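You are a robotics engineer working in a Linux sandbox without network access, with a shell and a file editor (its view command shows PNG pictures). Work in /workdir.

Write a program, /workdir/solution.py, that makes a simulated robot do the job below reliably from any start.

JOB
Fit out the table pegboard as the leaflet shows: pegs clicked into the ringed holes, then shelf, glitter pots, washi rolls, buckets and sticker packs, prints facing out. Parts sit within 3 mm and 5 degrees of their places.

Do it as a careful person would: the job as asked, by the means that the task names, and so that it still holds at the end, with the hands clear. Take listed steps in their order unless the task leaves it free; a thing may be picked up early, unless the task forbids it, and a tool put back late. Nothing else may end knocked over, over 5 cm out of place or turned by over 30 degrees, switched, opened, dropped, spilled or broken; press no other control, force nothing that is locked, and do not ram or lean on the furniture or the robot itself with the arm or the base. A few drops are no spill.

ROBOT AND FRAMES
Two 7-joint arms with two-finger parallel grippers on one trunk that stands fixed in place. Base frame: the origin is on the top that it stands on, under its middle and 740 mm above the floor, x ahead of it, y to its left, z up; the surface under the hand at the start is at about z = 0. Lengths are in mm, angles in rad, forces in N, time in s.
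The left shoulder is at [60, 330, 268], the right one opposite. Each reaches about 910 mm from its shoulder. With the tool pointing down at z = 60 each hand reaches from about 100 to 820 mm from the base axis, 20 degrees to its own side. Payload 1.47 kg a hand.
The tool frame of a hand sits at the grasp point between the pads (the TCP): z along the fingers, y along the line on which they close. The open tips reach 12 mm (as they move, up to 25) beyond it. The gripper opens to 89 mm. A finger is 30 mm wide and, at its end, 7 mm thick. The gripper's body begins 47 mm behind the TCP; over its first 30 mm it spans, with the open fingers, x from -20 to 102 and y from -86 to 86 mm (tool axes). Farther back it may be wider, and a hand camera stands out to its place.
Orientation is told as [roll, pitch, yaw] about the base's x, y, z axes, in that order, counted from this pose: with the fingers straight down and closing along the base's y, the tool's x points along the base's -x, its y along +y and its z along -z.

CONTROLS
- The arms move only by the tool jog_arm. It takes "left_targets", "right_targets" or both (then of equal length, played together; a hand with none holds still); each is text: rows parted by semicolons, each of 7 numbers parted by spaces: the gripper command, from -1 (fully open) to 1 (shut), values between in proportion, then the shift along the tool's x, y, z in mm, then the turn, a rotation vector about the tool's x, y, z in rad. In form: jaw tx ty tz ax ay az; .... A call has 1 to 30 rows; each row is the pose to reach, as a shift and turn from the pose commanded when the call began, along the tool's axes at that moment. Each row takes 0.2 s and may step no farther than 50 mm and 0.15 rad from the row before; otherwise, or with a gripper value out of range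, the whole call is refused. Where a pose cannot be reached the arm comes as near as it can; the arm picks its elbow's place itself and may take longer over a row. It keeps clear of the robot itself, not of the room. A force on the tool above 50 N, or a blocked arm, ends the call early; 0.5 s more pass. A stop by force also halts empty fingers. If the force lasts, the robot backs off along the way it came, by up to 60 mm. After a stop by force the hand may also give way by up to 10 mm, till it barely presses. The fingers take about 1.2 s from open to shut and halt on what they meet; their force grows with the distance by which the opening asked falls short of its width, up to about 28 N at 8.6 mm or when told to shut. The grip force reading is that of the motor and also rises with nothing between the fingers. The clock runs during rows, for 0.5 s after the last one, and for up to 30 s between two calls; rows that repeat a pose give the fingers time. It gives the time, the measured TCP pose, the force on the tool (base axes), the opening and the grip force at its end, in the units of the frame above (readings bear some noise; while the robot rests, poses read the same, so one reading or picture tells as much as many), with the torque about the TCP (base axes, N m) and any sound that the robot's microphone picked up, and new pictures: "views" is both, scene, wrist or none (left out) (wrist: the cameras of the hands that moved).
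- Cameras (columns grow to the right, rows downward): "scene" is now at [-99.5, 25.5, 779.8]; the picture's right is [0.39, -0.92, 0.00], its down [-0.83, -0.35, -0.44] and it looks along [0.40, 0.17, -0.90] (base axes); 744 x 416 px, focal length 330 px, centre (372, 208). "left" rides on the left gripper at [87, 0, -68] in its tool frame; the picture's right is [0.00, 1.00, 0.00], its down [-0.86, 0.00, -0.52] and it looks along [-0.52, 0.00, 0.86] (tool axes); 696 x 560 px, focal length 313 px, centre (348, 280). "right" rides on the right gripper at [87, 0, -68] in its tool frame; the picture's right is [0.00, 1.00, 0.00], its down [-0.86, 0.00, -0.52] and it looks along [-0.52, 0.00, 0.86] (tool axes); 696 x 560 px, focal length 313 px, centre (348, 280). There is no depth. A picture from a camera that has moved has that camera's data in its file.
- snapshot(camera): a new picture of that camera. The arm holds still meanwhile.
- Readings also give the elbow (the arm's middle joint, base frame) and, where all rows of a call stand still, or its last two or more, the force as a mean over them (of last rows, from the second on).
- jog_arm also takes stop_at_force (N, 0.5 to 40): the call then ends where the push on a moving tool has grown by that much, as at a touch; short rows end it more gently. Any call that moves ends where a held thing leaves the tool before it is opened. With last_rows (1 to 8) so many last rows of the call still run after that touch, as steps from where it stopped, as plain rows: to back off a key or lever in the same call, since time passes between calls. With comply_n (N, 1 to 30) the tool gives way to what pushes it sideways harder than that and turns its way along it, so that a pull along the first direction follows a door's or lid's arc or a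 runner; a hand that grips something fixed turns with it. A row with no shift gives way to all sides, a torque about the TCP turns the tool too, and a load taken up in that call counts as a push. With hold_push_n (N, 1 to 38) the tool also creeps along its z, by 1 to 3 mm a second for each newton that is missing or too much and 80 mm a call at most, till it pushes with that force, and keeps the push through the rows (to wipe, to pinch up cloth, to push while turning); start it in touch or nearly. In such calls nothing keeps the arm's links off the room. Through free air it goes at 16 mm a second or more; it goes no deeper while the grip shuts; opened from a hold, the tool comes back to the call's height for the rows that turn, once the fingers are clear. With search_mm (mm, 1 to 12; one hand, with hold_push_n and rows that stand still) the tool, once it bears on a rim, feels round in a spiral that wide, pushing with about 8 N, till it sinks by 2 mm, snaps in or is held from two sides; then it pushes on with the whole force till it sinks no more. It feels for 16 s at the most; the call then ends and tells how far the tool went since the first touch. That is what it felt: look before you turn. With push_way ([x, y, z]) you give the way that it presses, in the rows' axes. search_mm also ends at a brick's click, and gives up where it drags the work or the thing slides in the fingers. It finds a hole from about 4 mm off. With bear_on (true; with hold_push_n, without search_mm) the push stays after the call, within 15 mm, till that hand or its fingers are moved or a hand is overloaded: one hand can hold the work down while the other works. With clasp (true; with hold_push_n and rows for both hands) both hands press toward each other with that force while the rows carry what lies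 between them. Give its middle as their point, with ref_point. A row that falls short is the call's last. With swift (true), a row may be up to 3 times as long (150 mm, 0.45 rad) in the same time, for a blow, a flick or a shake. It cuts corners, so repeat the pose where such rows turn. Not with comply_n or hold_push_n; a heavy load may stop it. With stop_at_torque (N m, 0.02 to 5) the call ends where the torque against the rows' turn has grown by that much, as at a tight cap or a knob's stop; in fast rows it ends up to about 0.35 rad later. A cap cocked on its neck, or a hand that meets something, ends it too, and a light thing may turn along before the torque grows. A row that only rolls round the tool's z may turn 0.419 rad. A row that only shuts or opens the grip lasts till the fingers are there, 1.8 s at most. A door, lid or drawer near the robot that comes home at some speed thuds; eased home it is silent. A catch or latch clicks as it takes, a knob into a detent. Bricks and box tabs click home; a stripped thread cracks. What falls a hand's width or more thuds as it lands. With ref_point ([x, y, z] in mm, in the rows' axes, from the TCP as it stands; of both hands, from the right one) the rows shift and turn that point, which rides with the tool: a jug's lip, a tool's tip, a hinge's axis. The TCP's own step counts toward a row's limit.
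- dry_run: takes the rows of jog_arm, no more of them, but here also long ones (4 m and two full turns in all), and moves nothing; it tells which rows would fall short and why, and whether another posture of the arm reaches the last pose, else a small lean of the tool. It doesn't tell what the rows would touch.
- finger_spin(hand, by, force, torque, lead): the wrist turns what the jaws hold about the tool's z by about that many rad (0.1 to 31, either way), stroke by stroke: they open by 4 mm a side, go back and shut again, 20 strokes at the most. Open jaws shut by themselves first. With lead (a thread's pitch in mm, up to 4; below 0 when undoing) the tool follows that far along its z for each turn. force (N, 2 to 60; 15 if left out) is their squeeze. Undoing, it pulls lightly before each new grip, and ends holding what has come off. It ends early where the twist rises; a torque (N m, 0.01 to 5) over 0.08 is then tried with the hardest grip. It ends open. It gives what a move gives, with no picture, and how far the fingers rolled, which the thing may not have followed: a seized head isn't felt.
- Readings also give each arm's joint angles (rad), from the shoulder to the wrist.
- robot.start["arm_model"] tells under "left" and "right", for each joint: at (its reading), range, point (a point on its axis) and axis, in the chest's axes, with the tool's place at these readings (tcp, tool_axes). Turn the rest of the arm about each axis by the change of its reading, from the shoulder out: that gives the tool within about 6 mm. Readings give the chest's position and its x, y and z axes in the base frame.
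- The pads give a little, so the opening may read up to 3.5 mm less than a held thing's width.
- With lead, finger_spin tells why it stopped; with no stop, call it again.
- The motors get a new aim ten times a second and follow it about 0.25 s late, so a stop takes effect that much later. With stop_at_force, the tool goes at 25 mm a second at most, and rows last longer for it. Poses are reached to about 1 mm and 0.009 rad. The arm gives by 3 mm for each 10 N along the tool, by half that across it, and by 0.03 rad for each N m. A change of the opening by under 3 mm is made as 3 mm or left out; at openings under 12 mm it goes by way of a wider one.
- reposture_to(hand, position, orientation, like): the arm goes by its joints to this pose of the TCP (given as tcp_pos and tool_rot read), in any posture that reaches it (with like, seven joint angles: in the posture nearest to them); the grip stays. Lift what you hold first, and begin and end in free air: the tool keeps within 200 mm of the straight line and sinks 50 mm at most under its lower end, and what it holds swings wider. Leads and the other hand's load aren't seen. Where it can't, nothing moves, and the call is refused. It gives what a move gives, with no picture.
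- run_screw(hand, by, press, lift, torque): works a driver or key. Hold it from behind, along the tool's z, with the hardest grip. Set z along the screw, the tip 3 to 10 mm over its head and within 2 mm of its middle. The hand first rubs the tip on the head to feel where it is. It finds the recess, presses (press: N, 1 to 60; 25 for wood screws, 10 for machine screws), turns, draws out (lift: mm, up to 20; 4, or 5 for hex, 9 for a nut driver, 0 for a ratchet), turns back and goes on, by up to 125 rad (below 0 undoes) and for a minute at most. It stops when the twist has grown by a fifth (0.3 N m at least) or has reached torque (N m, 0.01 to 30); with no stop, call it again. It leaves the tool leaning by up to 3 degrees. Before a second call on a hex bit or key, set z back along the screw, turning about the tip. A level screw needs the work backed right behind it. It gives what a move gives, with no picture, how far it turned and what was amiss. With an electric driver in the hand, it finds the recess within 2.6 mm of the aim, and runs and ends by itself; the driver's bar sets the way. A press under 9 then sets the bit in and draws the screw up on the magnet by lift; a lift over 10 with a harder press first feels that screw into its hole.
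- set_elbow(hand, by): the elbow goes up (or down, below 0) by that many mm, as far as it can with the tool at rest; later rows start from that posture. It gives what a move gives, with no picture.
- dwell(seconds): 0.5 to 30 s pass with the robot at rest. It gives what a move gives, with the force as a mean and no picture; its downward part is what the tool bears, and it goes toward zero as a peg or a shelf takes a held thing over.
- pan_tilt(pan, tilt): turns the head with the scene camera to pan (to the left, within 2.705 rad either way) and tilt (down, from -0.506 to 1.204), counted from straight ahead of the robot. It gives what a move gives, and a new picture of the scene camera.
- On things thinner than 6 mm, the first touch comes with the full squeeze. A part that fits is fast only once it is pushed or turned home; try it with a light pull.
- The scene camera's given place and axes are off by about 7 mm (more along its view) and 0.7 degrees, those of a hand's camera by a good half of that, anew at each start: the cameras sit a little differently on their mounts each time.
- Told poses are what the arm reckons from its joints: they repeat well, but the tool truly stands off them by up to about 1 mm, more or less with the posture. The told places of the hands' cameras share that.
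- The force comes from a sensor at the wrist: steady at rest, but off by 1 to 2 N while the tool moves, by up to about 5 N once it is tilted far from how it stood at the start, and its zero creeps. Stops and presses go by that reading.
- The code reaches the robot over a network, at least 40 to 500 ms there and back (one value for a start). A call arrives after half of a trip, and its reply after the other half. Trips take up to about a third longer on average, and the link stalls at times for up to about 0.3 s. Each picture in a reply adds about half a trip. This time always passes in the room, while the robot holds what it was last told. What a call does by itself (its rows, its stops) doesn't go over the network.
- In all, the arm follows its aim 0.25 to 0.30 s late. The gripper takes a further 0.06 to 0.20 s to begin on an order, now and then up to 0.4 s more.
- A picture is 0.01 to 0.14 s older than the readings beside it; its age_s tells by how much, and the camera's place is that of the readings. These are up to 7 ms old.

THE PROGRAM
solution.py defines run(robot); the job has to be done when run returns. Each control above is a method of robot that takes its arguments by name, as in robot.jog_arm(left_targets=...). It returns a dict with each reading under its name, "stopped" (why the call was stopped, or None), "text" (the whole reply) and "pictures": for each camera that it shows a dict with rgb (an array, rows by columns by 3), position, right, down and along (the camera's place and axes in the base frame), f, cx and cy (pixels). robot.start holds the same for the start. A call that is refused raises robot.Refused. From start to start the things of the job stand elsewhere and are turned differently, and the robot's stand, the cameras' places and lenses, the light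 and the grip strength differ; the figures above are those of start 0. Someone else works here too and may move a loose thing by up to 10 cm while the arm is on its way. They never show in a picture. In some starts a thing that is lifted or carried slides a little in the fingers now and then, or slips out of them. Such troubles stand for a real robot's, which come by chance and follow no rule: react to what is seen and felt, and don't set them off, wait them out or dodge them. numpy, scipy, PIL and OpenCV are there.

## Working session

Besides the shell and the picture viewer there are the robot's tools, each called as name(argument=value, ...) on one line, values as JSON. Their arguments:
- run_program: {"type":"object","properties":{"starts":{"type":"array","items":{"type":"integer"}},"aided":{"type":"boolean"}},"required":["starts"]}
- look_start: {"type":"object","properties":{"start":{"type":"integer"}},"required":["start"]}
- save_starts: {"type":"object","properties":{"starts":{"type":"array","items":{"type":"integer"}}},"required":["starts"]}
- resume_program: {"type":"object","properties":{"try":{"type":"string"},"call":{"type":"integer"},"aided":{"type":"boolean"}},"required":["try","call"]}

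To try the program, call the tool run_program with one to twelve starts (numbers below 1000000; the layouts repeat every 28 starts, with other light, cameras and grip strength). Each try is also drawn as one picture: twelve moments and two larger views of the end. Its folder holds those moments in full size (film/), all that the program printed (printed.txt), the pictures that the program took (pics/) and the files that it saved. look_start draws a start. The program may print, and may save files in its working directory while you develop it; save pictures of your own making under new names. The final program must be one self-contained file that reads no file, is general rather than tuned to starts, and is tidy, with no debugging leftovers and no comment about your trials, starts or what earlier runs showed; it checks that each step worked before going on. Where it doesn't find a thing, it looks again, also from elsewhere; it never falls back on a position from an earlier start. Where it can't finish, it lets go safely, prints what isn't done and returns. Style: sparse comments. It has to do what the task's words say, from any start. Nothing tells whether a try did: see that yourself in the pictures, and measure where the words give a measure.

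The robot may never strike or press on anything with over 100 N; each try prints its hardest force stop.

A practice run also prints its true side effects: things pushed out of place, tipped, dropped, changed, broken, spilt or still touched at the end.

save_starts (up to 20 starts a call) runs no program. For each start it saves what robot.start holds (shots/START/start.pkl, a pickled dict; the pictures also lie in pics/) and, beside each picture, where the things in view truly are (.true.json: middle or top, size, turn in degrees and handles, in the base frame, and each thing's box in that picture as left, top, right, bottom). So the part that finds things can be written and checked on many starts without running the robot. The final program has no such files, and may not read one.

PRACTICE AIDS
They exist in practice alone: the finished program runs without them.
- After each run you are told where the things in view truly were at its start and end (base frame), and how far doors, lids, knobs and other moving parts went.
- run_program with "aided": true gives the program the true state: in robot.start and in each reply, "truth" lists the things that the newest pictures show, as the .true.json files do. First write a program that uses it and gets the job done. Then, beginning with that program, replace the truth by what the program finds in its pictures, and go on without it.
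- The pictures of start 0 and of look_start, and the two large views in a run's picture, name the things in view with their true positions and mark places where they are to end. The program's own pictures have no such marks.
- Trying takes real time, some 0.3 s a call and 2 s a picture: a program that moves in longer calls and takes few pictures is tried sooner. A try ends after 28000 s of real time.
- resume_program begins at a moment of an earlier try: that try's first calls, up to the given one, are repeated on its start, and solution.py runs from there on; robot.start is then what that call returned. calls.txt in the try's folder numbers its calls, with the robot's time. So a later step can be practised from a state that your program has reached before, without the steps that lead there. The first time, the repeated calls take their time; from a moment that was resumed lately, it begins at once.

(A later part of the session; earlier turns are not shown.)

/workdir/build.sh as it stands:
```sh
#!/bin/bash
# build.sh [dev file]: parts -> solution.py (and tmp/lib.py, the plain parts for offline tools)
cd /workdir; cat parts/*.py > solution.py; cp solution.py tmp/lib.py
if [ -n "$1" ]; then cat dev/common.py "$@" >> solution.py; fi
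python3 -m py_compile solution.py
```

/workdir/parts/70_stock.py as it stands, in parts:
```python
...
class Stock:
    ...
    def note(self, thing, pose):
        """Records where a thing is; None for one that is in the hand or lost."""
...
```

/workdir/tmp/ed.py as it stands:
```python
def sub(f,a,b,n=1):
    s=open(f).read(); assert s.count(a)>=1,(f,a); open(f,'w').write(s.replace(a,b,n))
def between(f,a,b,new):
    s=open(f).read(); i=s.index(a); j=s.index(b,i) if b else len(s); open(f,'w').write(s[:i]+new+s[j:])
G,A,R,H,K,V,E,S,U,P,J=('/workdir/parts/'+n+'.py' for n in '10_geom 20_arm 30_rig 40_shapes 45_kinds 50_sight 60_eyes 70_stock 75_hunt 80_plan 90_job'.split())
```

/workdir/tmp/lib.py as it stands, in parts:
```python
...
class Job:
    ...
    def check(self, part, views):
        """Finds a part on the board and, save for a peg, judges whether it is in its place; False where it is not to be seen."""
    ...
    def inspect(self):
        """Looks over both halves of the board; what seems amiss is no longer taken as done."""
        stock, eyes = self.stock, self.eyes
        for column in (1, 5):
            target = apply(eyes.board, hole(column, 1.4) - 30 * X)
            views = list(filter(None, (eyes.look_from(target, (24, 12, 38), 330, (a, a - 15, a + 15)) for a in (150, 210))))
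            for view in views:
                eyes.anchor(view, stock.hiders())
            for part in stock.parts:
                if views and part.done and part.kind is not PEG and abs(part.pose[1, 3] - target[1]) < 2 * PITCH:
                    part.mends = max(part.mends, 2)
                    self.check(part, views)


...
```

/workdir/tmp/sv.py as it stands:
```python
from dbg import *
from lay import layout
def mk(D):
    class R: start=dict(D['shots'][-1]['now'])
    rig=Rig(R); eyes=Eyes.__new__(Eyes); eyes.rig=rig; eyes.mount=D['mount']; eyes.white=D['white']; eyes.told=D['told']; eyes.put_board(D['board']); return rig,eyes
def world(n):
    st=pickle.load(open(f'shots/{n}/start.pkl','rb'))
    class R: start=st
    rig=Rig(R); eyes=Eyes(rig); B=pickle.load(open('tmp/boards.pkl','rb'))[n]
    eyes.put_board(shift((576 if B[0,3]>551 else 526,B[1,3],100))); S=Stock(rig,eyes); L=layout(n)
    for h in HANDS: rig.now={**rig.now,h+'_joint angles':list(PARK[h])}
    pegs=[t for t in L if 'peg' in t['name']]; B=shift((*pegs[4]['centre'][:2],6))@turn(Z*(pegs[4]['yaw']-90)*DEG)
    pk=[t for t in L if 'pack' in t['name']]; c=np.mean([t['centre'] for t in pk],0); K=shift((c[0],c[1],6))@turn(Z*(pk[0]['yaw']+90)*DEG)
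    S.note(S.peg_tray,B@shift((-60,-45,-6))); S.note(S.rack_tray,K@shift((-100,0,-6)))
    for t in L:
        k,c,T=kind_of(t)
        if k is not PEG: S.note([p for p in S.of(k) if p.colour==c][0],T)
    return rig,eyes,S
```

```bash
cd /workdir && cat > tmp/e.py <<'EOF'
from ed import *
sub(J,"""                    part.mends = max(part.mends, 2)
                    self.check(part, views)
""","""                    part.mends, from_close = max(part.mends, 2), part.pose
                    if self.check(part, views) and part.done:
                        stock.note(part, from_close)
""")
EOF
cd tmp && python e.py && cd .. && cat parts/70_stock.py
```

```text
# ---------------------------------------------------------------- what lies where

class Thing:
    """Something on the table. A part has a place: its pose on the board, or on the shelf for a pot."""

    def __init__(self, name, kind, colour=None, place=None, needs=()):
        self.name, self.kind, self.colour, self.place, self.needs = name, kind, colour, place, needs
        self.pose = self.last_seen = self.socket = None
        self.fallen = self.hung = self.done = False
        self.misses = self.mends = self.searches = self.shifts = self.troubles = 0
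        self.doubted = []
        self.trouble = "what it rests on is not in place"


def leaflet():
    """The parts, step by step."""
    def on(column, row, out, up, pose):
        return shift(hole(column, row) + (-out, 0, up)) @ pose

    across = turn(-Z * np.pi / 2)
    pegs = {ring: Thing(f"peg {n + 1}", PEG, "wood", on(*ring, PEG_OUT - 42.5, 0, OUT_OF_BOARD)) for n, ring in enumerate(RINGED)}
    shelf = Thing("shelf", SHELF, "wood", on(1, 2, 32, 9.5, across), [pegs[0, 2], pegs[2, 2]])
    pots = [Thing(f"{colour} pot", POT, colour, shift((x, 0, 24.5)), [shelf]) for colour, x in (("gold", -60), ("pink", 0), ("blue", 60))]
    rolls = [Thing(f"{colour} roll", ROLL, colour, on(n, 0, 32.5, -8.8, OUT_OF_BOARD), [pegs[n, 0]])
             for n, colour in enumerate(("black", "pink", "teal"))]
    buckets = [Thing(f"{colour} bucket", BUCKET, colour, on(n, 1, 44.3, -39, across), [pegs[n, 1]]) for colour, n in (("teal", 4), ("red", 6))]
    packs = [Thing(f"{name} pack", PACK, colour, on(n, 3, 29.7, -35.5, across), [pegs[n, 3]])
             for name, colour, n in (("star", "black", 4), ("dot", "white", 6))]
    return [*pegs.values(), shelf, *pots, *rolls, *buckets, *packs]


PEG_OUT, BLOCK_SURE, IN_SIGHT = 66.6, 0.5, 0.45
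RESTING = np.array([4, 4, 0.3, 0.006, 0.006, 0.1])
LEANING = np.array([4, 4, 2.5, 0.04, 0.04, 0.1])
FALLEN = np.array([4, 4, 3, 0.08, 0.08, 0.1])


class Stock:
    """Finds the things on the table and keeps the model of the room up to date."""

    def __init__(self, rig, eyes):
        self.rig, self.eyes = rig, eyes
        self.trays = self.peg_tray, self.rack_tray = Thing("peg tray", PEG_TRAY, "wood"), Thing("rack tray", RACK_TRAY, "wood")
        self.parts, self.first_views = leaflet(), []
        self.shelf = self.of(SHELF)[0]
        for peg, socket in zip(self.of(PEG), SOCKETS):
            peg.socket = socket

    def of(self, kind):
        return [part for part in self.parts if part.kind is kind]

    def in_block(self):
        return [part for part in self.parts if part.socket is not None]

    def hemmed_in(self, part):
        """Whether a part has fallen among the pegs that stand in the block."""
        return part.fallen and part.pose is not None and any(peg.pose is not None and gap(peg.pose, part.pose)[0] < 70 for peg in self.in_block())

    def pressable(self, part):
        """Whether a peg stands straight in its hole, and has not just been pressed twice in vain."""
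        return part.kind is PEG and part.mends % 3 < 2 and gap(part.pose, self.goal(part))[1] < 5 * DEG

    def goal(self, part):
        if part.kind is POT:
            return (self.shelf.pose if self.shelf.hung else self.goal(self.shelf)) @ part.place
        return self.eyes.board @ part.place

    def note(self, thing, pose):
        """Records where a thing is; None for one that is in the hand or lost."""
        thing.pose = pose
        thing.last_seen = thing.last_seen if pose is None else pose[:3, 3]
        self.rig.solids[thing.name] = [] if pose is None else thing.kind.at(pose)
        self.rig.solids["floors"] = [TABLE] + [box(t.pose, (*TRAY_INSIDE * 2, TRAY_FLOOR * 2)) for t in self.trays if t.pose is not None]
        if thing is self.peg_tray:
            for peg in self.in_block():
                self.note(peg, None if pose is None else pose @ peg.socket)

    def doubt(self, part):
        """What was taken for a fallen or troublesome part may be something else, and a socket may be empty."""
        if part.fallen or part.troubles > 2:
            part.doubted.append(part.pose[:3, 3])
            part.socket = None
            self.note(part, None)

    def floor(self, points):
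        height = np.zeros(len(points))
        for tray in self.trays:
            if tray.pose is not None:
                height[(abs(apply(inv(tray.pose), points)[:, :2]) < TRAY_INSIDE).all(1)] = TRAY_FLOOR
        if self.peg_tray.pose is not None:
            height[(abs(apply(inv(self.peg_tray.pose @ BLOCK), points)[:, :2]) < 60).all(1)] = BLOCK_TOP
        return height

    def hiders(self, *things):
        """What may stand between a camera and the things; only one that has fallen gets behind a tray's parts or the board."""
        low = () if any(thing.fallen for thing in things) else ("board", "feet", *(tray.name for tray in self.trays))
        return self.rig.room(("floors", "surroundings", "unknown", *low, *(thing.name for thing in things)))

    def spots(self, spacing, around=None, radius=None):
        """A grid over the top in front of the board, off the robot and the fixed things."""
        points = np.array(list(itertools.product(np.arange(-630, 0, spacing), np.arange(-640, 570, spacing), [-LOWEST_ROW])))
        points = apply(self.eyes.board, points)
        keep = points[:, 0] > -60
        if around is not None:
            keep &= norm(points[:, :2] - around[:2], axis=1) < radius
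        fixed = TRUNK[:1] + list(COLUMN.values()) + self.rig.solids["surroundings"]
        return points[keep & (clearance(columns(points + 20 * Z, 0)[:, None], fixed) > 0)]

    def seeds(self, thing, around=None, radius=None):
        """The poses in which a thing may stand."""
        kind, special = thing.kind, []
        if kind is PACK and self.rack_tray.pose is not None:
            leans = [turn(Z * yaw) @ turn(-X * 7 * DEG) @ shift(47.5 * Z) for yaw in (0, np.pi)]
            special = [self.rack_tray.pose @ RACK @ shift((x, y, 0)) @ T for x in range(-80, 81, 4) for y in (-3, 0, 3) for T in leans]
        if kind is PEG and self.peg_tray.pose is not None:
            special = [self.peg_tray.pose @ socket @ T for socket in SOCKETS for T in ASKEW if not any(socket is peg.socket for peg in self.in_block())]
        rests, points = np.reshape(kind.rests, (-1, 4, 4)), self.spots(kind.spacing, around, radius)
        if thing not in self.trays and len(points):
            points[:, 2] = self.floor(points)
            points = points[clearance(columns(points + 14 * Z, 0)[:, None], self.hiders(thing)) > 0]
        poses = np.tile(rests, (len(points), 1, 1))
        poses[:, :3, 3] += np.repeat(points, len(rests), 0)
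        return np.vstack([poses, np.reshape(special, (-1, 4, 4))])

    @staticmethod
    def spread(thing):
        return FALLEN if thing.fallen else LEANING if thing.kind in (SHELF, PACK) else RESTING

    def matches(self, thing, seeds, views, count):
        """(likeness, how much of it is in sight, pose) for the best fits of a thing near the seeds."""
        kind, hiders, spread = thing.kind, self.hiders(thing), self.spread(thing)
        for likely, pose in locate(kind, thing.colour, seeds, views, spread, hiders, count) if len(seeds) and views else []:
            if kind is BUCKET:
                likely, pose = relocate(kind, thing.colour, swivelled(kind, pose, views, hiders, 90), views, spread / 2, solids=hiders)
            if self.has_room(thing, pose):
                yield likely, sum(view.outline_match(kind, pose[None], hiders)[1, 0] for view in views), pose

    def find(self, thing, views, around=None, radius=None, surer=0.0):
        """Looks for a standing thing in the views; notes it and says so where it is found."""
        for likely, seen, pose in self.matches(thing, self.seeds(thing, around, radius), views, 3):
            if likely > thing.kind.sure + surer and seen > IN_SIGHT:
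                self.note(thing, pose)
                return True
        return False

    def has_room(self, thing, pose):
        solids = self.rig.room(("floors", "surroundings", "unknown", thing.name, *(tray.name for tray in self.trays)))
        return thing in self.trays or thing.kind is PACK and thing.fallen or (clearance(placed(pose, thing.kind.load * (1, 1, 1, 0.4))[:, None], solids) < 0).mean() < 0.25

    def missing(self):
        things = [*self.trays, self.shelf, *self.of(ROLL), *self.of(BUCKET), *self.of(POT), *self.of(PACK)]
        return [thing for thing in things if thing.pose is None]

    def sweep(self, things, views, looks):
        """Looks over more and more of the table till the things are found."""
        unseen = self.spots(50)
        for look in range(looks + 1):
            things = [thing for thing in things if not self.find(thing, views)]
            if not things or look == looks:
                break
            shown = sum(view.sees(unseen) / np.maximum(norm(unseen - view.pose[:3, 3], axis=1) / 400, 1) ** 4 for view in views)
            need = np.exp(-2 * shown - (norm(apply(inv(self.eyes.board), unseen)[:, :2] + (300, 0), axis=1) / 520) ** 4)
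            target = unseen[(np.exp(-(norm(unseen[:, None] - unseen, axis=2) / 110) ** 2) @ need).argmax()]
            view = self.eyes.look_from(target, (70, 55, 88))
            views += filter(None, [view])
            unseen = unseen if view else unseen[norm(unseen - target, axis=1) > 120]

    def survey(self):
        rig, eyes = self.rig, self.eyes
        eyes.find_board()
        rig.solids["unknown"] = [box(shift((400, 0, 0)), (900, 3000, 230))]
        views = []
        for hand in ("right", "left"):
            rig.make_way(hand)
            self.first_views += eyes.study_board(hand)
            for out in (190, 400):
                target = apply(eyes.board, (-out, 260 * SIDE[hand], 15 - LOWEST_ROW))
                views += filter(None, [eyes.look_from(target, (88, 75, 62), hands=[hand])])
        for view in views + self.first_views:
            view.pose = view.told @ eyes.mount[view.camera]
        self.sweep(self.missing(), views, 5)
        self.first_views += [view.sketch() for view in views]
        del rig.solids["unknown"]

    def seek(self, thing):
        """Looks for a lost thing, or for the tray of a peg that is not in its socket."""
        thing = thing if thing.socket is None else self.peg_tray
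        self.note(thing, None)
        if thing.searches < 3 and thing in self.trays:
            views = [self.eyes.look_from(thing.last_seen, elevations) for elevations in ((88, 75, 62), (55, 45, 65)) if thing.last_seen is not None]
            self.sweep([thing], list(filter(None, views)), 5)
        elif thing.searches < 3:
            thing.fallen = True
            self.note(thing, Hunt(self, thing).run())
        if thing.pose is None:
            thing.searches += 1
            raise Impasse("it is not to be found")
        if thing.kind is PEG and self.peg_tray.pose is not None:
            thing.socket = next((s for s in SOCKETS if norm((self.peg_tray.pose @ s - thing.pose)[:3, 3]) < 6), None)
            thing.fallen = thing.socket is None

    def review(self, views, closely=False):
        """Looks afresh for the loose things that the views should show well, but do not; closely, it fits the others anew."""
        for thing in (*self.trays, *self.parts):
            if thing.pose is None or thing.hung or thing.socket is not None:
                continue
            kind, hiders, points, before = thing.kind, self.hiders(thing), apply(thing.pose, thing.kind.edges[::2, :3]), thing.pose
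            shares = [(view.sees(points) & ~view.covered(points, hiders)).mean() * (norm((view.pose - before)[:3, 3]) < 380) for view in views]
            good = [view for view, share in zip(views, shares) if share > (0.4 if closely else 0.8)]
            was = likeness(kind, thing.colour, before[None], good, True, hiders)[0] if good else 1
            if good and (closely or was < 0.4):
                likely, pose = relocate(kind, thing.colour, before, good, self.spread(thing), solids=hiders, count=400)
                if likely > max(was + 0.04, kind.sure + 0.05):
                    self.note(thing, pose)
                elif likely < 0.4 and max(shares) > 0.8 and not self.find(thing, views, before[:3, 3], 170, 0.1 * (kind is not POT)) and thing not in self.trays:
                    self.note(thing, None)
                    fallen, thing.fallen = thing.fallen, True
                    lead = max(Hunt(self, thing, views).leads(), default=NO_LEAD)
                    thing.fallen, pose = (True, lead.pose) if lead.merit > kind.sure + 0.12 else (fallen, before)
                    self.note(thing, pose)

    def confirm_block(self, views):
        sockets = [inv(BLOCK) @ peg.socket for peg in self.in_block()]
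        whole = Shape([rectangle(120, 120, BLOCK_TOP, 14)] + [moved(T, PEG.edges[:14]) for T in sockets],
                      {"wood": np.vstack([moved(T, PEG.patches["own"][6:]) for T in sockets])},
                      tubes=[np.c_[apply(T, PEG.tubes[3:, :3]), PEG.tubes[3:, 3:]] for T in sockets])
        likely, pose = relocate(whole, None, self.peg_tray.pose @ BLOCK, views, (2.5, 2.5, 0.4, 0.004, 0.004, 0.02),
                                solids=self.hiders(*self.in_block()))
        if likely > BLOCK_SURE:
            self.note(self.peg_tray, pose @ inv(BLOCK))
        return likely > BLOCK_SURE

    def levelled(self, part, likely, pose, views):
        """The pose of a fallen part, set flat on the floor where the views allow it."""
        kind, hiders, pose = part.kind, self.hiders(part), part.kind.squared(pose)
        rest = max((T for stand in kind.stands for T in stand @ kind.twins), key=lambda T: T[2, :3] @ pose[2, :3])
        flat = turn(np.cross(pose[:3, :3] @ rest[2, :3], Z)) @ pose
        flat[:3, 3] = *pose[:2, 3], self.floor(pose[None, :3, 3])[0] + rest[2, 3]
        if rest[2, :3] @ pose[2, :3] < np.cos(6 * DEG) or abs(flat - pose)[2, 3] > 3:
            return pose
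        flat = fit(kind, flat, views, RESTING * (0.5, 0.5, 0.3, 0.2, 0.2, 0.4), reaches=(2, 1.2, 0.8, 0.8), solids=hiders)
        return flat if likeness(kind, part.colour, flat[None], views, True, hiders)[0] > likely - 0.04 else pose

    def confirm(self, part, views):
        """Fits a loose part afresh in close views; False where it is not there."""
        if part.socket is not None:
            return self.confirm_block(views)
        likely, pose = relocate(part.kind, part.colour, part.pose, views, self.spread(part) * 0.6, solids=self.hiders(part))
        there = likely > min(part.kind.sure - 0.1, 0.5)
        if there:
            self.note(part, self.levelled(part, likely, pose, views) if part.fallen else pose)
        return there

    def orient(self, pot):
        """Looks closely at a fallen pot, from side after side, till it is clear which end is the lid."""
        axis, views = pot.pose[:3, 2], []
        for side in (0, 180, 90, 270, 0):
            azimuths = np.arctan2(axis[1], axis[0]) / DEG + side + np.arange(-60, 61, 20)
            looks = (self.eyes.look_from(pot.pose[:3, 3], (42, 55, 70), distance, azimuths, unlike=views) for distance in (140, 200))
            views += itertools.islice(filter(None, looks), 1)
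            if len(views) > 1 and not self.confirm(pot, views):
                return
            evidence = 0.3 * pot.pose[2, 2] + sum(lid_evidence(view, pot.pose, self.hiders(pot)) for view in views)
            if abs(evidence) > 2:
                break
        if evidence < 0:
            self.note(pot, pot.pose @ OVER)
```

```bash
cd /workdir && cat parts/20_arm.py parts/30_rig.py
```

```text
# ---------------------------------------------------------------- arm model

SHOULDER = {h: np.array([60.0, 330.0 * SIDE[h], 268.0]) for h in HANDS}
JOINT_SIGN = {"left": np.array([-1.0, 1, -1, 1, -1, 1, -1]), "right": np.ones(7)}
JOINT_LOW = np.array([-3.054, -2.024, -3.054, -0.052, -3.054, -1.0, -3.054])
JOINT_HIGH = np.array([3.054, 2.059, 3.054, 2.96, 3.054, 3.106, 3.054])
UPPER_ARM, FOREARM, WRIST = np.array([[52.5, 0, 293.0], [-77.5, 0, 342.5], [-76.0, 0, 246.8]])
FLANGE = np.diag([-1.0, -1.0, 1.0])
JOINT_STIFFNESS = np.array([2200, 1450, 800, 800, 1450, 1450, 800.0])
FULL_OPEN = 89.0

UPPER_BALLS = np.array([[0, 0, 0, 110], [0, 0, 90, 62], [0, 0, 170, 60], [20, 0, 235, 66], [52.5, 0, 293, 82]], float)
KEEP_OUT = np.array([[52.5 * f, 0, 293 * f, 124] for f in np.linspace(0, 1, 6)])
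FORE_BALLS = np.array([[-55, 0, 65, 64], [-77.5, 0, 135, 54], [-77.5, 0, 190, 54], [-77.5, 0, 245, 62],
                       [-77.5, 0, 295, 68], [-77.5, 0, 342.5, 70]], float)
WRIST_BALLS = np.array([[0, 44, 0, 52], [0, -44, 0, 52], [-38, 0, 0, 52], [-76, 0, 0, 52], [-76, 0, 45, 52], [-76, 0, 80, 48]], float)


def about(axis, angle):
    angle = np.asarray(angle, float)
    i, j = (axis + 1) % 3, (axis + 2) % 3
    R = np.zeros(angle.shape + (3, 3))
    R[..., axis, axis] = 1
    R[..., i, i] = R[..., j, j] = np.cos(angle)
    R[..., j, i] = np.sin(angle)
    R[..., i, j] = -np.sin(angle)
    return R


def links(hand, q):
    """Frames of the upper arm, forearm, wrist and tool."""
    q = np.asarray(q, float) * JOINT_SIGN[hand]
    F = np.zeros((4,) + q.shape[:-1] + (4, 4))
    F[..., 3, 3] = 1
    R, P = F[..., :3, :3], F[..., :3, 3]
    R[0] = about(2, q[..., 0]) @ about(1, q[..., 1]) @ about(2, q[..., 2])
    R[1] = R[0] @ about(1, q[..., 3])
    R[2] = R[1] @ about(2, q[..., 4]) @ about(1, q[..., 5])
    R[3] = R[2] @ about(2, q[..., 6]) @ FLANGE
    P[0] = SHOULDER[hand]
    for i, link in enumerate((UPPER_ARM, FOREARM, WRIST)):
        P[i + 1] = P[i] + R[i] @ link
    return F


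def jacobian(hand, Q):
    F = links(hand, Q)
    R, P = F[..., :3, :3], F[..., :3, 3]
    second = about(2, Q[:, 0] * JOINT_SIGN[hand][0])[:, :, 1]
    axes = np.stack([second * 0 + Z, second, R[0, :, :, 2], R[0, :, :, 1], R[1, :, :, 2], R[2, :, :, 1], R[2, :, :, 2]], 1)
    axes = axes * JOINT_SIGN[hand][:, None]
    lever = P[3][:, None] - np.swapaxes(P[[0, 0, 0, 1, 2, 2, 3]], 0, 1)
    return np.swapaxes(np.concatenate([np.cross(axes, lever) / 1000, axes], 2), 1, 2), F[3]


def nimbleness(hand, Q):
    """Zero for a posture in which there is a way that the tool can't move."""
    J = jacobian(hand, Q)[0]
    return np.sqrt(np.maximum(np.linalg.eigvalsh(J @ np.swapaxes(J, 1, 2))[:, 0], 0))


def give(hand, q, force):
    """How far the arm yields to a force on the tool."""
    J = jacobian(hand, q[None])[0][0, :3]
    return 1000 * J @ (J.T @ force / JOINT_STIFFNESS)


def unlike(hand, a, b):
    """About the angle by which two postures differ; joints that stand in line may make up for each other."""
    return norm((links(hand, a) - links(hand, b))[:3, ..., :3, :3], axis=(-1, -2)).max(0) / np.sqrt(2)


def joint_room(Q):
    return np.minimum(Q - JOINT_LOW, JOINT_HIGH - Q).min(-1)


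def postures(hand, T, count=60):
    """Joint angles that reach T, sampled over the last joint."""
    q7 = np.linspace(JOINT_LOW[6], JOINT_HIGH[6], count)
    R6 = T[:3, :3] @ FLANGE @ about(2, -q7)
    reach = T[:3, 3] - R6 @ WRIST - SHOULDER[hand]
    a, b = norm(UPPER_ARM), norm(FOREARM)
    bend = ((reach ** 2).sum(1) - a * a - b * b) / (2 * a * b)
    q4 = np.arccos(np.clip(bend, -1, 1)) + np.arcsin(UPPER_ARM[0] / a) - np.arcsin(FOREARM[0] / b)
    in4 = about(1, -q4) @ UPPER_ARM + FOREARM
    in6 = np.einsum("nji,nj->ni", R6, reach)
    sine = -in6[:, 1] / in4[:, 0]
    ok = (abs(bend) < 0.96) & (abs(sine) < 1)
    q7, R6, q4, in4, in6, sine = (v[ok] for v in (q7, R6, q4, in4, in6, sine))
    found = []
    for q5 in (np.arcsin(sine), wrap(np.pi - np.arcsin(sine))):
        q6 = wrap(np.arctan2(in4[:, 0] * np.cos(q5), in4[:, 2]) - np.arctan2(in6[:, 0], in6[:, 2]))
        R = R6 @ about(1, -q6) @ about(2, -q5) @ about(1, -q4)
        for s in (1, -1):
            found.append(np.stack([np.arctan2(s * R[:, 1, 2], s * R[:, 0, 2]), s * np.arccos(np.clip(R[:, 2, 2], -1, 1)),
                                   np.arctan2(s * R[:, 2, 1], -s * R[:, 2, 0]), q4, q5, q6, q7], 1))
    Q = np.vstack(found) * JOINT_SIGN[hand]
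    return Q[joint_room(Q) > 0.1]


def follow(hand, Q, path):
    """Postures along a tool path when the joints move least, from each of Q, and how far each gets."""
    Q, track, good = np.array(Q, float), [], []
    least = np.minimum(joint_room(Q) - 0.01, 0.06)
    for goal in path:
        ok = True
        for _ in range(2):
            J, T = jacobian(hand, Q)
            error = np.hstack([(goal[:3, 3] - T[:, :3, 3]) / 1000, rotvec_of(goal[:3, :3] @ np.swapaxes(T[:, :3, :3], 1, 2))])
            Jt = np.swapaxes(J, 1, 2)
            step = (Jt @ np.linalg.solve(J @ Jt + 1e-6 * np.eye(6), error[..., None]))[..., 0]
            Q = Q + np.clip(step, -0.5, 0.5)
            ok = ok & (abs(step).max(1) < 0.4)
        good.append(ok & (joint_room(Q) > least) & (norm(error[:, :3], axis=1) < 0.004) & (Q[:, 3] > 0.6))
        track.append(Q)
    return np.stack(track, 1), np.logical_and.accumulate(np.stack(good, 1), 1)


def fingertip(opening):
    return np.interp(opening, [40, 58, 75, 89], [25, 22, 17.5, 12])


def hand_balls(opening):
    """The gripper as balls (x, y, z, radius) in the tool frame."""
    tip, half = fingertip(opening), opening / 2
    knuckle = np.array([np.interp(opening, [0, 22, 58, 89], v) for v in ([43, 53, 67, 78], [-45, -50, -57, -67])])
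    pivot = np.array([half + 9, tip - 45])
    balls = []
    for s in (1, -1):
        balls += [(x, s * (half + 3.5), tip - d, 3.5) for x in (-12, -6, 0, 6, 12) for d in (3, 9)]
        balls += [(x, s * (half + 6.5), tip - d, 6.5) for x in (-9, 0, 9) for d in (17, 26, 35)]
        for f in (0, 0.35, 0.7, 1):
            y, z = pivot + (knuckle - pivot) * f
            balls += [(x, s * y, z, 9) for x in (-6, 6)]
        balls += [(x, s * y, -56, 10) for x in (-12, 7, 25) for y in (14, 42)]
        balls += [(6, s * 24, -78, 32), (2, s * 17, -110, 39), (0, s * 13, -140, 40)]
        balls += [(-49, s * 7, z, 16.5) for z in (-89, -108)]
    balls += [(92, 0, -78, 22.5), (70, 0, -92, 9), (55, 0, -102, 9)]
    return np.array(balls, float)


def placed(T, balls):
    centres = apply(T, balls[:, :3])
    return np.concatenate([centres, np.broadcast_to(balls[:, 3:], centres.shape[:-1] + (1,))], -1)


def arm_balls(F):
    upper, fore, wrist = (placed(T, balls) for T, balls in zip(F, (UPPER_BALLS, FORE_BALLS, WRIST_BALLS)))
    wrist[..., :2, :3] -= 20 * F[1][..., None, :3, 2]
    return [upper, fore, wrist]


def ball_gap(a, b):
    return (norm(a[..., :, None, :3] - b[..., None, :, :3], axis=-1) - a[..., :, None, 3] - b[..., None, :, 3]).min((-1, -2))


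def box(T, size):
    return T, np.array(size, float) / 2, False


def drum(T, diameter, height):
    return T, np.array([diameter, diameter, height], float) / 2, True


def clearance(balls, solids):
    """Least distance from a set of balls (or each of several sets) to boxes and drums."""
    least = np.full(balls.shape[:-2], 200.0)
    low, high = (balls[..., :3] - balls[..., 3:]).reshape(-1, 3).min(0), (balls[..., :3] + balls[..., 3:]).reshape(-1, 3).max(0)
    for T, half, is_round in solids:
        extent = abs(T[:3, :3]) @ half + 60
        if (T[:3, 3] - extent > high).any() or (T[:3, 3] + extent < low).any():
            continue
        local = (balls[..., :3] - T[:3, 3]) @ T[:3, :3]
        a, b, c = local[..., 0], local[..., 1], abs(local[..., 2]) - half[2]
        if is_round:
            a = b = np.sqrt(a * a + b * b) - half[0]
            outside = np.maximum(a, 0) ** 2 + np.maximum(c, 0) ** 2
        else:
            a, b = abs(a) - half[0], abs(b) - half[1]
            outside = np.maximum(a, 0) ** 2 + np.maximum(b, 0) ** 2 + np.maximum(c, 0) ** 2
        distance = np.sqrt(outside) + np.minimum(np.maximum(np.maximum(a, b), c), 0)
        least = np.minimum(least, (distance - balls[..., 3]).min(-1))
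    return least


def cast(origins, rays, solids, margin=0.0):
    """How far each ray goes before it meets one of the solids."""
    origins, rays = np.broadcast_arrays(origins, rays)
    depth = np.full(rays.shape[:-1], 1e4)
    for T, half, is_round in solids:
        start, way, half = (origins - T[:3, 3]) @ T[:3, :3], rays @ T[:3, :3] + 1e-7, half + margin
        middle, span = -start / way, half / abs(way)
        if is_round:
            flat = (way[..., :2] ** 2).sum(-1, keepdims=True)
            middle[..., :2] = -(start * way)[..., :2].sum(-1, keepdims=True) / flat
            inside = half[0] ** 2 - ((start + way * middle)[..., :2] ** 2).sum(-1, keepdims=True)
            span[..., :2] = np.sqrt(np.maximum(inside, 0) / flat)
        near, far = np.maximum((middle - span).max(-1), 0), (middle + span).min(-1)
        depth = np.where(near < far, np.minimum(depth, near), depth)
    return depth


# ---------------------------------------------------------------- moving

LEVEL_TOOL = np.diag([-1.0, 1.0, -1.0])
COLUMN = {h: drum(shift(SHOULDER[h] * (1, 1, 0) + 165 * Z), 128, 330) for h in HANDS}
TRUNK = [drum(shift(150 * Z), 96, 300), box(shift((-85, 0, 530)), (230, 90, 660))]
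TABLE = box(shift(-100 * Z), (4000, 4000, 200))
CLUTTER = box(shift(-50 * Z), (4000, 4000, 200))
PARK = {h: np.array([1.3 * SIDE[h], -0.15, 0, 1.55, 0, 1.7, 0]) * JOINT_SIGN[h] for h in HANDS}
JOINT_COST = np.array([1.0, 1.2, 0.9, 0.8, 0.6, 0.7, 0.35])
JOINT_SPREAD = np.array([1.0, 0.8, 1.0, 0.8, 1.2, 1.0, 1.2])
JOINT_RANGE = np.maximum(JOINT_LOW + 0.12, [-9, -9, -9, 0.75, -9, -9, -9]), JOINT_HIGH - 0.12
ROOM, TIGHT, STRIDE, TWIST = 20.0, 14.0, 36.0, 0.12
BUMP = 10.0
NO_LOAD = np.zeros((0, 4))
HAND_KEEP_OUT, CAMERA_KEEP_OUT = np.array([[[0, 0, -130, 90.0]], [[92, 0, -78, 88.0]]])
HAND_BULK = np.array([[0, 0, -10, 25], [0, 0, -90, 55], [92, 0, -78, 30], [0, 0, -170, 60], [0, 0, -247, 70]], float)
Move = namedtuple("Move", "cost hand index path first last")


class Rig:
    """The robot together with a model of the room; plans and makes moves that keep clear."""

    def __init__(self, robot):
        self.robot = robot
        self.now = robot.start
        self.solids = {"floors": [TABLE]}
        self.asked = dict.fromkeys(HANDS, FULL_OPEN)
        self.load = dict.fromkeys(HANDS, NO_LOAD)
        self.trail = {hand: [] for hand in HANDS}
        self.over_table = None
        self.random = np.random.default_rng(0)
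        self.clicks = 0

    def call(self, control, **arguments):
        try:
            reply = getattr(self.robot, control)(**arguments)
        except self.robot.Refused as refusal:
            raise Refusal(f"{control} was refused: {refusal}") from None
        self.now = {**self.now, **reply}
        self.clicks += "heard: snap" in reply.get("text", "")
        return reply

    def tool(self, hand):
        T = shift(self.now[hand + "_tcp_pos"])
        T[:3, :3] = Rotation.from_euler("xyz", self.now[hand + "_tool_rot"]).as_matrix() @ LEVEL_TOOL
        return T

    def joints(self, hand):
        return np.array(self.now[hand + "_joint angles"])

    def opening(self, hand):
        return self.now[hand + "_opening"]

    def force(self, hand):
        return np.array(self.now[hand + "_contact_force"])

    def room(self, ignore=()):
        return [solid for name, group in self.solids.items() if name not in ignore for solid in group]

    def tool_balls(self, hand):
        return np.vstack([hand_balls(self.opening(hand)), self.load[hand]])

    def body(self, hand, q=None, balls=None):
        F = links(hand, self.joints(hand) if q is None else q)
        return np.vstack(arm_balls(F) + [placed(F[3], self.tool_balls(hand) if balls is None else balls)])

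    def barred(self, hand, q=None, balls=None):
        """The room that an arm denies the other: the controller keeps a wide berth of the upper arm, which ends at the elbow."""
        q = self.joints(hand) if q is None else q
        return np.vstack([self.body(hand, q, balls), placed(links(hand, q)[0], KEEP_OUT)])

    def hand_room(self, poses, balls, ignore=()):
        """Clearance of the hand at each pose; it may come close to what things stand on."""
        balls = placed(np.asarray(poses), balls)
        room = clearance(balls, self.room((*ignore, "floors")) + TRUNK + list(COLUMN.values()))
        return np.where(clearance(balls, self.solids["floors"]) > 0.4, room, -50)

    def arm_room(self, hand, Q, balls, other=None):
        """Clearance of the links from the room, and of the whole arm from the rest of the robot and from singular postures."""
        F = links(hand, Q)
        upper, fore, wrist = arm_balls(F)
        tool = placed(F[3], balls)
        lower = np.concatenate([fore[..., 2:, :], wrist], -2)
        whole = np.concatenate([upper[..., 2:, :], fore, wrist], -2)
        least = np.minimum(clearance(whole, self.room() + TRUNK + [COLUMN[OTHER[hand]]]), clearance(fore, [CLUTTER]))
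        least = np.minimum(least, np.minimum(clearance(lower, [COLUMN[hand]]) + 12, (nimbleness(hand, Q) - 0.03) * 600))
        least = np.minimum(least, clearance(placed(F[3], HAND_KEEP_OUT), [COLUMN[hand]]))
        least = np.minimum(least, ball_gap(np.concatenate([wrist, tool[..., ::2, :]], -2), upper) + 5)
        least = np.minimum(least, ball_gap(tool[..., ::2, :], fore[..., :4, :]) + 10)
        other = self.barred(OTHER[hand]) if other is None else other
        mine = np.concatenate([whole, tool], -2)
        flat = mine.reshape(-1, 4)
        near = ((other[:, :3] > flat[:, :3].min(0) - 240) & (other[:, :3] < flat[:, :3].max(0) + 240)).all(1)
        if near.any():
            least = np.minimum(least, ball_gap(mine, other[near]) - 5)
        return np.minimum(least, ball_gap(placed(F[3], CAMERA_KEEP_OUT), other[-1:]))

    @staticmethod
    def strain(hand, Q, near):
        """How awkward each posture is, and how far from the posture near."""
        nimble, elbow = nimbleness(hand, Q), links(hand, Q)[1][:, 2, 3]
        return (0.35 * abs(Q - near) @ JOINT_COST + 6 * np.maximum(0.45 - joint_room(Q), 0) + 30 * np.maximum(0.08 - nimble, 0)
                + np.maximum(480 - elbow, 0) / 120 + 0.6 * np.maximum(abs(Q[:, [0, 2, 4]]) - 1.7, 0).sum(1))

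    def posture(self, hand, path, balls, near, other=None):
        """(cost, first posture, last posture) of the best way for the arm to take the tool along a path."""
        path = line(path, 18, 0.1)
        Q = postures(hand, path[-1])
        if not len(Q):
            return None
        cost = self.strain(hand, Q, near)
        order = np.argsort(cost)[:40]
        room = self.arm_room(hand, Q[order], balls, other)
        order, room = order[room > 5], room[room > 5]
        if not len(order):
            return None
        cost = cost[order] + np.maximum(30 - room, 0) / 20
        best = np.argsort(cost)[:8]
        tracks, ok = follow(hand, Q[order[best]], path[::-1])
        ways = [(c + 6 * max(0.3 - joint_room(track).min(), 0) + 60 * max(0.07 - nimbleness(hand, track).min(), 0), track)
                for c, track in zip(cost[best][ok[:, -1]], tracks[ok[:, -1]])]
        ways.sort(key=lambda way: way[0])
        return next(((c, track[-1], track[0]) for c, track in ways if self.arm_room(hand, track, balls, other).min() > 5), None)

    def rate(self, hand, paths, balls, margin, ignore=(), near=None, costs=0.0, other=None):
        """For each tool path what its tightness costs, and a guess of its whole cost; infinite where it won't do."""
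        near = self.joints(hand) if near is None else near
        reach = norm(paths[..., :3, 3] - 247 * paths[..., :3, 2] - SHOULDER[hand], axis=-1)
        index = np.flatnonzero(((reach < 730) & (reach > 140)).all(1))
        tight, guess = np.full((2, len(paths)), np.inf)
        if len(index):
            room = self.hand_room(paths[index], balls, ignore).min(1)
            if other is not None:
                room[ball_gap(placed(paths[index, 0], HAND_BULK), other) < 0] = -50
            tight[index] = np.where(room > margin, np.maximum(margin + 11 - room, 0) / 6 + np.maximum(3 - room, 0), np.inf)
        tight += costs
        for n in np.argsort(tight + np.maximum(reach.max(1) - 520, 0) / 100)[:min(70, np.isfinite(tight).sum())]:
            Q = postures(hand, paths[n, len(paths[n]) // 2], 30)
            if len(Q):
                guess[n] = tight[n] + self.strain(hand, Q, near).min()
        return tight, guess

    def choose(self, hand, paths, balls, margin, ignore=(), near=None, costs=0.0, other=None, tries=5):
        """The best of several tool paths: clear of the room and easy on the arm."""
        paths, near = np.asarray(paths), self.joints(hand) if near is None else near
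        other = self.barred(OTHER[hand]) if other is None else other
        tight, guess = self.rate(hand, paths, balls, margin, ignore, near, costs, other)
        best, failures = None, 0
        for n in np.argsort(guess)[:np.isfinite(guess).sum()]:
            if failures > tries or best and guess[n] > best.cost - 0.15:
                break
            found = self.hand_room(line(paths[n]), balls, ignore).min() > margin and self.posture(hand, paths[n], balls, near, other)
            if not found:
                failures += 1
            elif best is None or tight[n] + found[0] < best.cost:
                best = Move(tight[n] + found[0], hand, n, paths[n], *found[1:])
        return best

    def can_follow(self, hand, path, balls=None, margin=0):
        track, ok = follow(hand, self.joints(hand)[None], line([self.tool(hand)] + list(path), 9))
        return bool(ok[0, -1]) and self.arm_room(hand, track[0], self.tool_balls(hand) if balls is None else balls).min() > margin

    def route(self, hand, goal):
        """A way to the posture goal; a load is carried low and over the table if it can be, and a tight corner is left as it was entered."""
        for leeway, trail in ([(0, ()), (90, ())] if len(self.load[hand]) else []) + [(1000, ()), (1000, self.trail[hand][:-150:-1])]:
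            way = self.connect(hand, goal, leeway, trail)
            if way is not None:
                self.trail[hand] += list(way)
                return way
        raise Trouble("no clear way for the arm")

    def connect(self, hand, goal, leeway, trail):
        """A short clear way through joint space, in small steps: two trees grow from its ends till they meet."""
        start, balls, other = self.joints(hand), self.tool_balls(hand), self.barred(OTHER[hand])
        solids = self.room() + TRUNK + list(COLUMN.values())
        ends = links(hand, np.array([start, goal]))[3]
        corners = np.vstack([ends[:, :3, 3] - 25, ends[:, :3, 3] + (25, 25, 70), self.over_table])

        def room(Q):
            T = links(hand, Q)[3]
            least = np.minimum(clearance(placed(T, balls), solids), self.arm_room(hand, Q, balls, other) + 10)
            inside = (T[:, :3, 3] > corners.min(0) - leeway) & (T[:, :3, 3] < corners.max(0) + leeway)
            return np.where(inside.all(1), least, -50)

        at_ends = np.minimum(room(np.array([start, goal])), ROOM) - 2
        grain = 0.05 if at_ends.min() > 10 else 0.025

        def reach(a, b):
            """The last clear posture on the line from a to b."""
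            Q = np.linspace(a, b, int(abs(a - b) @ JOINT_COST / grain) + 2)
            need = np.minimum(ROOM, np.minimum(at_ends[0] + 25 * abs(Q - start) @ JOINT_COST, at_ends[1] + 25 * abs(Q - goal) @ JOINT_COST))
            for first in range(1, len(Q), 16):
                clear = room(Q[first:first + 16]) >= need[first:first + 16]
                if not clear.all():
                    return Q[max(first + np.argmin(clear) - 3, 0)]
            return b

        def grow(tree, target):
            branch = tree[np.argmin(norm((np.array([branch[-1] for branch in tree]) - target) * JOINT_COST, axis=1))]
            tree.append(branch + [reach(branch[-1], target)])
            return tree[-1][-1]

        trees = [[[start]], [[goal]]]
        for tree, T in zip(trees, ends):
            for way in (Z, -T[:3, 2], Z - X, -X):
                track, ok = follow(hand, tree[0], [shift(unit(way) * d) @ T for d in range(25, 175, 25)])
                for q in track[ok][1::2]:
                    grow(tree, q)
        for q in trail:
            grow(trees[0], q)
        for n in range(400 if leeway > 100 else 200):
            target = start + (goal - start) * self.random.random() + self.random.normal(0, min(0.2 + n / 60, 1.1), 7) * JOINT_SPREAD
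            node = grow(trees[n % 2], np.clip(target, *JOINT_RANGE)) if n else start
            if grow(trees[1 - n % 2], node) is node:
                break
        else:
            return None
        way = (trees[0][-1] if n else [start]) + trees[1][-1][::-1]
        for _ in range(40 * (len(way) > 2)):
            marks = np.r_[0, np.cumsum(norm(np.diff(way, axis=0) * JOINT_COST, axis=1))]
            cut = np.sort(np.clip(self.random.uniform(-0.2, 1.2, 2), 0, 1)) * marks[-1]
            a, b = np.array([np.interp(cut, marks, joint) for joint in np.transpose(way)]).T
            if norm((a - b) * JOINT_COST) < cut[1] - cut[0] - 0.05 and reach(a, b) is b:
                way = [q for q, m in zip(way, marks) if m < cut[0]] + [a, b] + [q for q, m in zip(way, marks) if m > cut[1]]
        return np.vstack([self.steps(hand, a, b) for a, b in zip(way, way[1:]) if abs(a - b).max() > 1e-6] or [goal[None]])

    @staticmethod
    def steps(hand, a, b):
        T = links(hand, np.linspace(a, b, 13))[3]
        distance, angle = np.max([gap(A, B) for A, B in zip(T, T[1:])], 0) * 12
        return np.linspace(a, b, int(max(distance / STRIDE, angle / TWIST, abs(a - b).max() / 0.16)) + 2)[1:]

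    def swing_elbow(self, hand, q):
        T = links(hand, q)[3]
        with warnings.catch_warnings():
            warnings.simplefilter("ignore")
            orientation = Rotation.from_matrix(T[:3, :3] @ LEVEL_TOOL).as_euler("xyz")
        self.call("reposture_to", hand=hand, position=T[:3, 3].tolist(), orientation=orientation.tolist(), like=q.tolist())

    def travel(self, hand, goal, end=None):
        """To the posture goal. The tool goes by rows; where the elbow strays from the plan it is set right."""
        balls, way, troubles = self.tool_balls(hand), self.route(hand, goal), 0
        while len(way):
            path = links(hand, way)[3]
            track, ok = (v[0] for v in follow(hand, self.joints(hand)[None], path))
            stray = unlike(hand, track, way)
            ok &= (stray < 0.55) & (self.arm_room(hand, track, balls) > np.minimum(self.arm_room(hand, way, balls) - 4, 8))
            count = len(way) if ok.all() else int(np.argmin(ok))
            arrives = count == len(way) and stray[-1] < 0.25
            if count and not arrives:
                space = clearance(placed(path[:count], balls), self.room())
                count = int(np.argmax(np.minimum(space, 90) + 200 * stray[:count])) + 1
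            if count == len(way) and end is not None:
                path[-1] = end
            if count:
                self.glide(hand, path[:count], 2 * arrives)
            if arrives:
                break
            try:
                self.swing_elbow(hand, way[max(count - 1, 0)])
                self.expect(hand, path[max(count - 1, 0)])
                astray = unlike(hand, self.joints(hand), way[max(count - 1, 0)]) > 0.3
            except Refusal:
                astray = True
            troubles += astray
            if troubles > 3:
                raise Trouble(f"the {hand} arm does not take the posture")
            way = self.route(hand, goal) if astray else way[max(count, 1):]

    def glide(self, hand, path, rest):
        """Takes the tool along a path, briskly in the open and by feel where it is tight; it backs off from what it meets."""
        poses = np.array([self.tool(hand), *path])
        space = clearance(placed(poses, self.tool_balls(hand)), self.room())
        tight = np.minimum(space[:-1], space[1:]) < TIGHT
        for leg in np.split(np.arange(len(path)), np.flatnonzero(np.diff(tight)) + 1):
            pace = dict(step=15, stop_at_force=BUMP) if tight[leg[0]] else dict(step=STRIDE + 5)
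            stopped = self.jog(hand, path[leg], rest=rest * (leg[-1] == len(path) - 1), **pace)
            if stopped or norm(self.force(hand)) > BUMP + 3 or gap(self.tool(hand), path[leg[-1]])[0] > 20:
                if len(self.load[hand]) and "left the tool" in str(stopped):
                    break
                passed = np.argmin([distance + 100 * angle for distance, angle in map(partial(gap, self.tool(hand)), poses)])
                self.jog(hand, poses[max(passed - 2, 0):max(passed, 1)][::-1], step=10)
                raise Trouble(f"the {hand} arm met something")
        self.expect(hand, path[-1])

    def expect(self, hand, T):
        if not self.now["stopped"] and 4 < gap(self.tool(hand), T)[0] < 20:
            self.jog(hand, [T], step=15, rest=1)
        distance, angle = gap(self.tool(hand), T)
        if self.now["stopped"] or distance > 6 or angle > 0.06:
            raise Trouble(f"the {hand} arm did not get through ({self.now['stopped']})")

    def parked(self, hand):
        return unlike(hand, self.joints(hand), PARK[hand]) < 0.35

    def park(self, hand):
        if not self.parked(hand):
            self.travel(hand, np.r_[PARK[hand][:6], np.clip(self.joints(hand)[6], -2.2, 2.2)])

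    def make_way(self, hand):
        """Parks the other arm, and this one first if it blocks that."""
        try:
            self.park(OTHER[hand])
        except Trouble:
            self.park(hand)
            self.park(OTHER[hand])

    def give_room(self, hand, path, balls=None):
        """Parks the other arm where it may be in the way of this hand."""
        if not self.parked(OTHER[hand]) and not self.can_follow(hand, path, balls):
            self.park(OTHER[hand])

    def jog(self, hand, path=(), opening=None, step=25.0, rest=0, **options):
        """Take the tool along straight lines through the poses of path, then rest for some rows."""
        if opening is not None:
            self.asked[hand] = float(np.clip(opening, 0, FULL_OPEN))
        jaw = 1 - 2 * self.asked[hand] / FULL_OPEN
        base = self.tool(hand)
        poses = list(line([base] + list(path), step, TWIST + 0.02)[1:])
        if poses and step > 20:
            poses.insert(-1, blend(([base] + poses)[-2], poses[-1], 0.75))
        poses += (poses[-1:] or [base]) * max(rest, 0 if poses else 1)
        while poses:
            part, poses = [inv(base) @ T for T in poses[:30]], poses[30:]
            rows = ";".join(" ".join(f"{v:.4f}" for v in (jaw, *T[:3, 3], *rotvec_of(T))) for T in part)
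            self.call("jog_arm", **{hand + "_targets": rows}, **options)
            base = base @ part[-1]
            if self.now["stopped"] or gap(self.tool(hand), base)[0] > 20:
                break
        return self.now["stopped"]

    def come_to_rest(self):
        for _ in range(4):
            before = [self.tool(hand) for hand in HANDS]
            self.call("dwell", seconds=0.5)
            if all(d < 0.25 and a < 0.0025 for d, a in map(gap, before, map(self.tool, HANDS))):
                break
```

```bash
cd /workdir && export OMP_NUM_THREADS=1 && ./build.sh dev/j.py && (timeout 300 python tmp/mock.py 4 'peg 1,gold pot,shelf' >/dev/null 2>&1; grep -c Traceback tmp/mock/log.txt; tail -3 tmp/mock/log.txt | cut -c1-200); ./build.sh && cp solution.py tmp/sol_v2.py && diff tmp/sol_v1.py solution.py; tail -20 solution.py
```

```text
0
#196 snapshot {'camera': 'right'} t=None [] 
#197 jog_arm {'right_targets': 16} t=341.29999999999995 [] r:[172.0, -733.4, 456.8] F[0, 0, 0] w89.0 q[-1.094, -0.153, -0.179, 1.55, -0.029, 1.701, 1.385]
>>> END 341.29999999999995 cpu 79 rss 286 board [ 576. -170.  100.] ['pink pot', 'blue pot', 'black roll', 'pink roll', 'teal roll', 'teal bucket', 'red bucket', 'star pack', 'dot pack']
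2432,2433c2432,2434
<         """Tries spots round the goal till the pot sinks into its recess."""
<         rig, (*entry, goal), heights = self.rig, path, []
---
>         """Tries spots round the goal till the pot sinks into its recess; in there, it makes up for how far the shelf is off."""
>         rig, stock, pot, (*entry, goal), heights = self.rig, self.stock, self.hold.part, path, []
>         stray = 0.75 * np.clip((stock.goal(stock.shelf) @ pot.place - stock.goal(pot))[:3, 3], -3, 3) * (1, 1, 0)
2435,2436c2436,2437
<         def lower(offset):
<             aim, raised = shift(offset) @ goal, shift(10 * Z) @ rig.tool(hand)
---
>         def lower(offset, rise=10):
>             aim, raised = shift(offset) @ goal, shift(rise * Z) @ rig.tool(hand)
2444,2446c2445,2448
<             if heights[0] < 2.5 or heights[-1] < max(heights) - 7:
<                 return
<             if heights[-1] > min(heights) + 7 and lower(PECKS[np.argmin(heights)]) < max(heights) - 7:
---
>             deepest, sunk = PECKS[np.argmin(heights)], max(heights) - 7
>             if heights[0] < 2.5 or heights[-1] < sunk or heights[-1] > min(heights) + 7 and lower(deepest) < sunk:
>                 if norm(stray) > 0.6:
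>                     lower(deepest + stray, 3)
2608,2609c2610,2612
<                     part.mends = max(part.mends, 2)
<                     self.check(part, views)
---
>                     part.mends, from_close = max(part.mends, 2), part.pose
>                     if self.check(part, views) and part.done:
>                         stock.note(part, from_close)
                if views and part.done and part.kind is not PEG and abs(part.pose[1, 3] - target[1]) < 2 * PITCH:
                    part.mends, from_close = max(part.mends, 2), part.pose
                    if self.check(part, views) and part.done:
                        stock.note(part, from_close)


def run(robot):
    job = Job(robot)
    try:
        job.stock.survey()
        job.fit_out()
        job.inspect()
        job.fit_out()
        for hand in HANDS:
            job.rig.make_way(hand)
    except Trouble as trouble:
        print(f"Stopped: {trouble}.")
    for part in job.stock.parts:
        if not part.done:
            print(f"Not done: {part.name} ({part.trouble}).")
```

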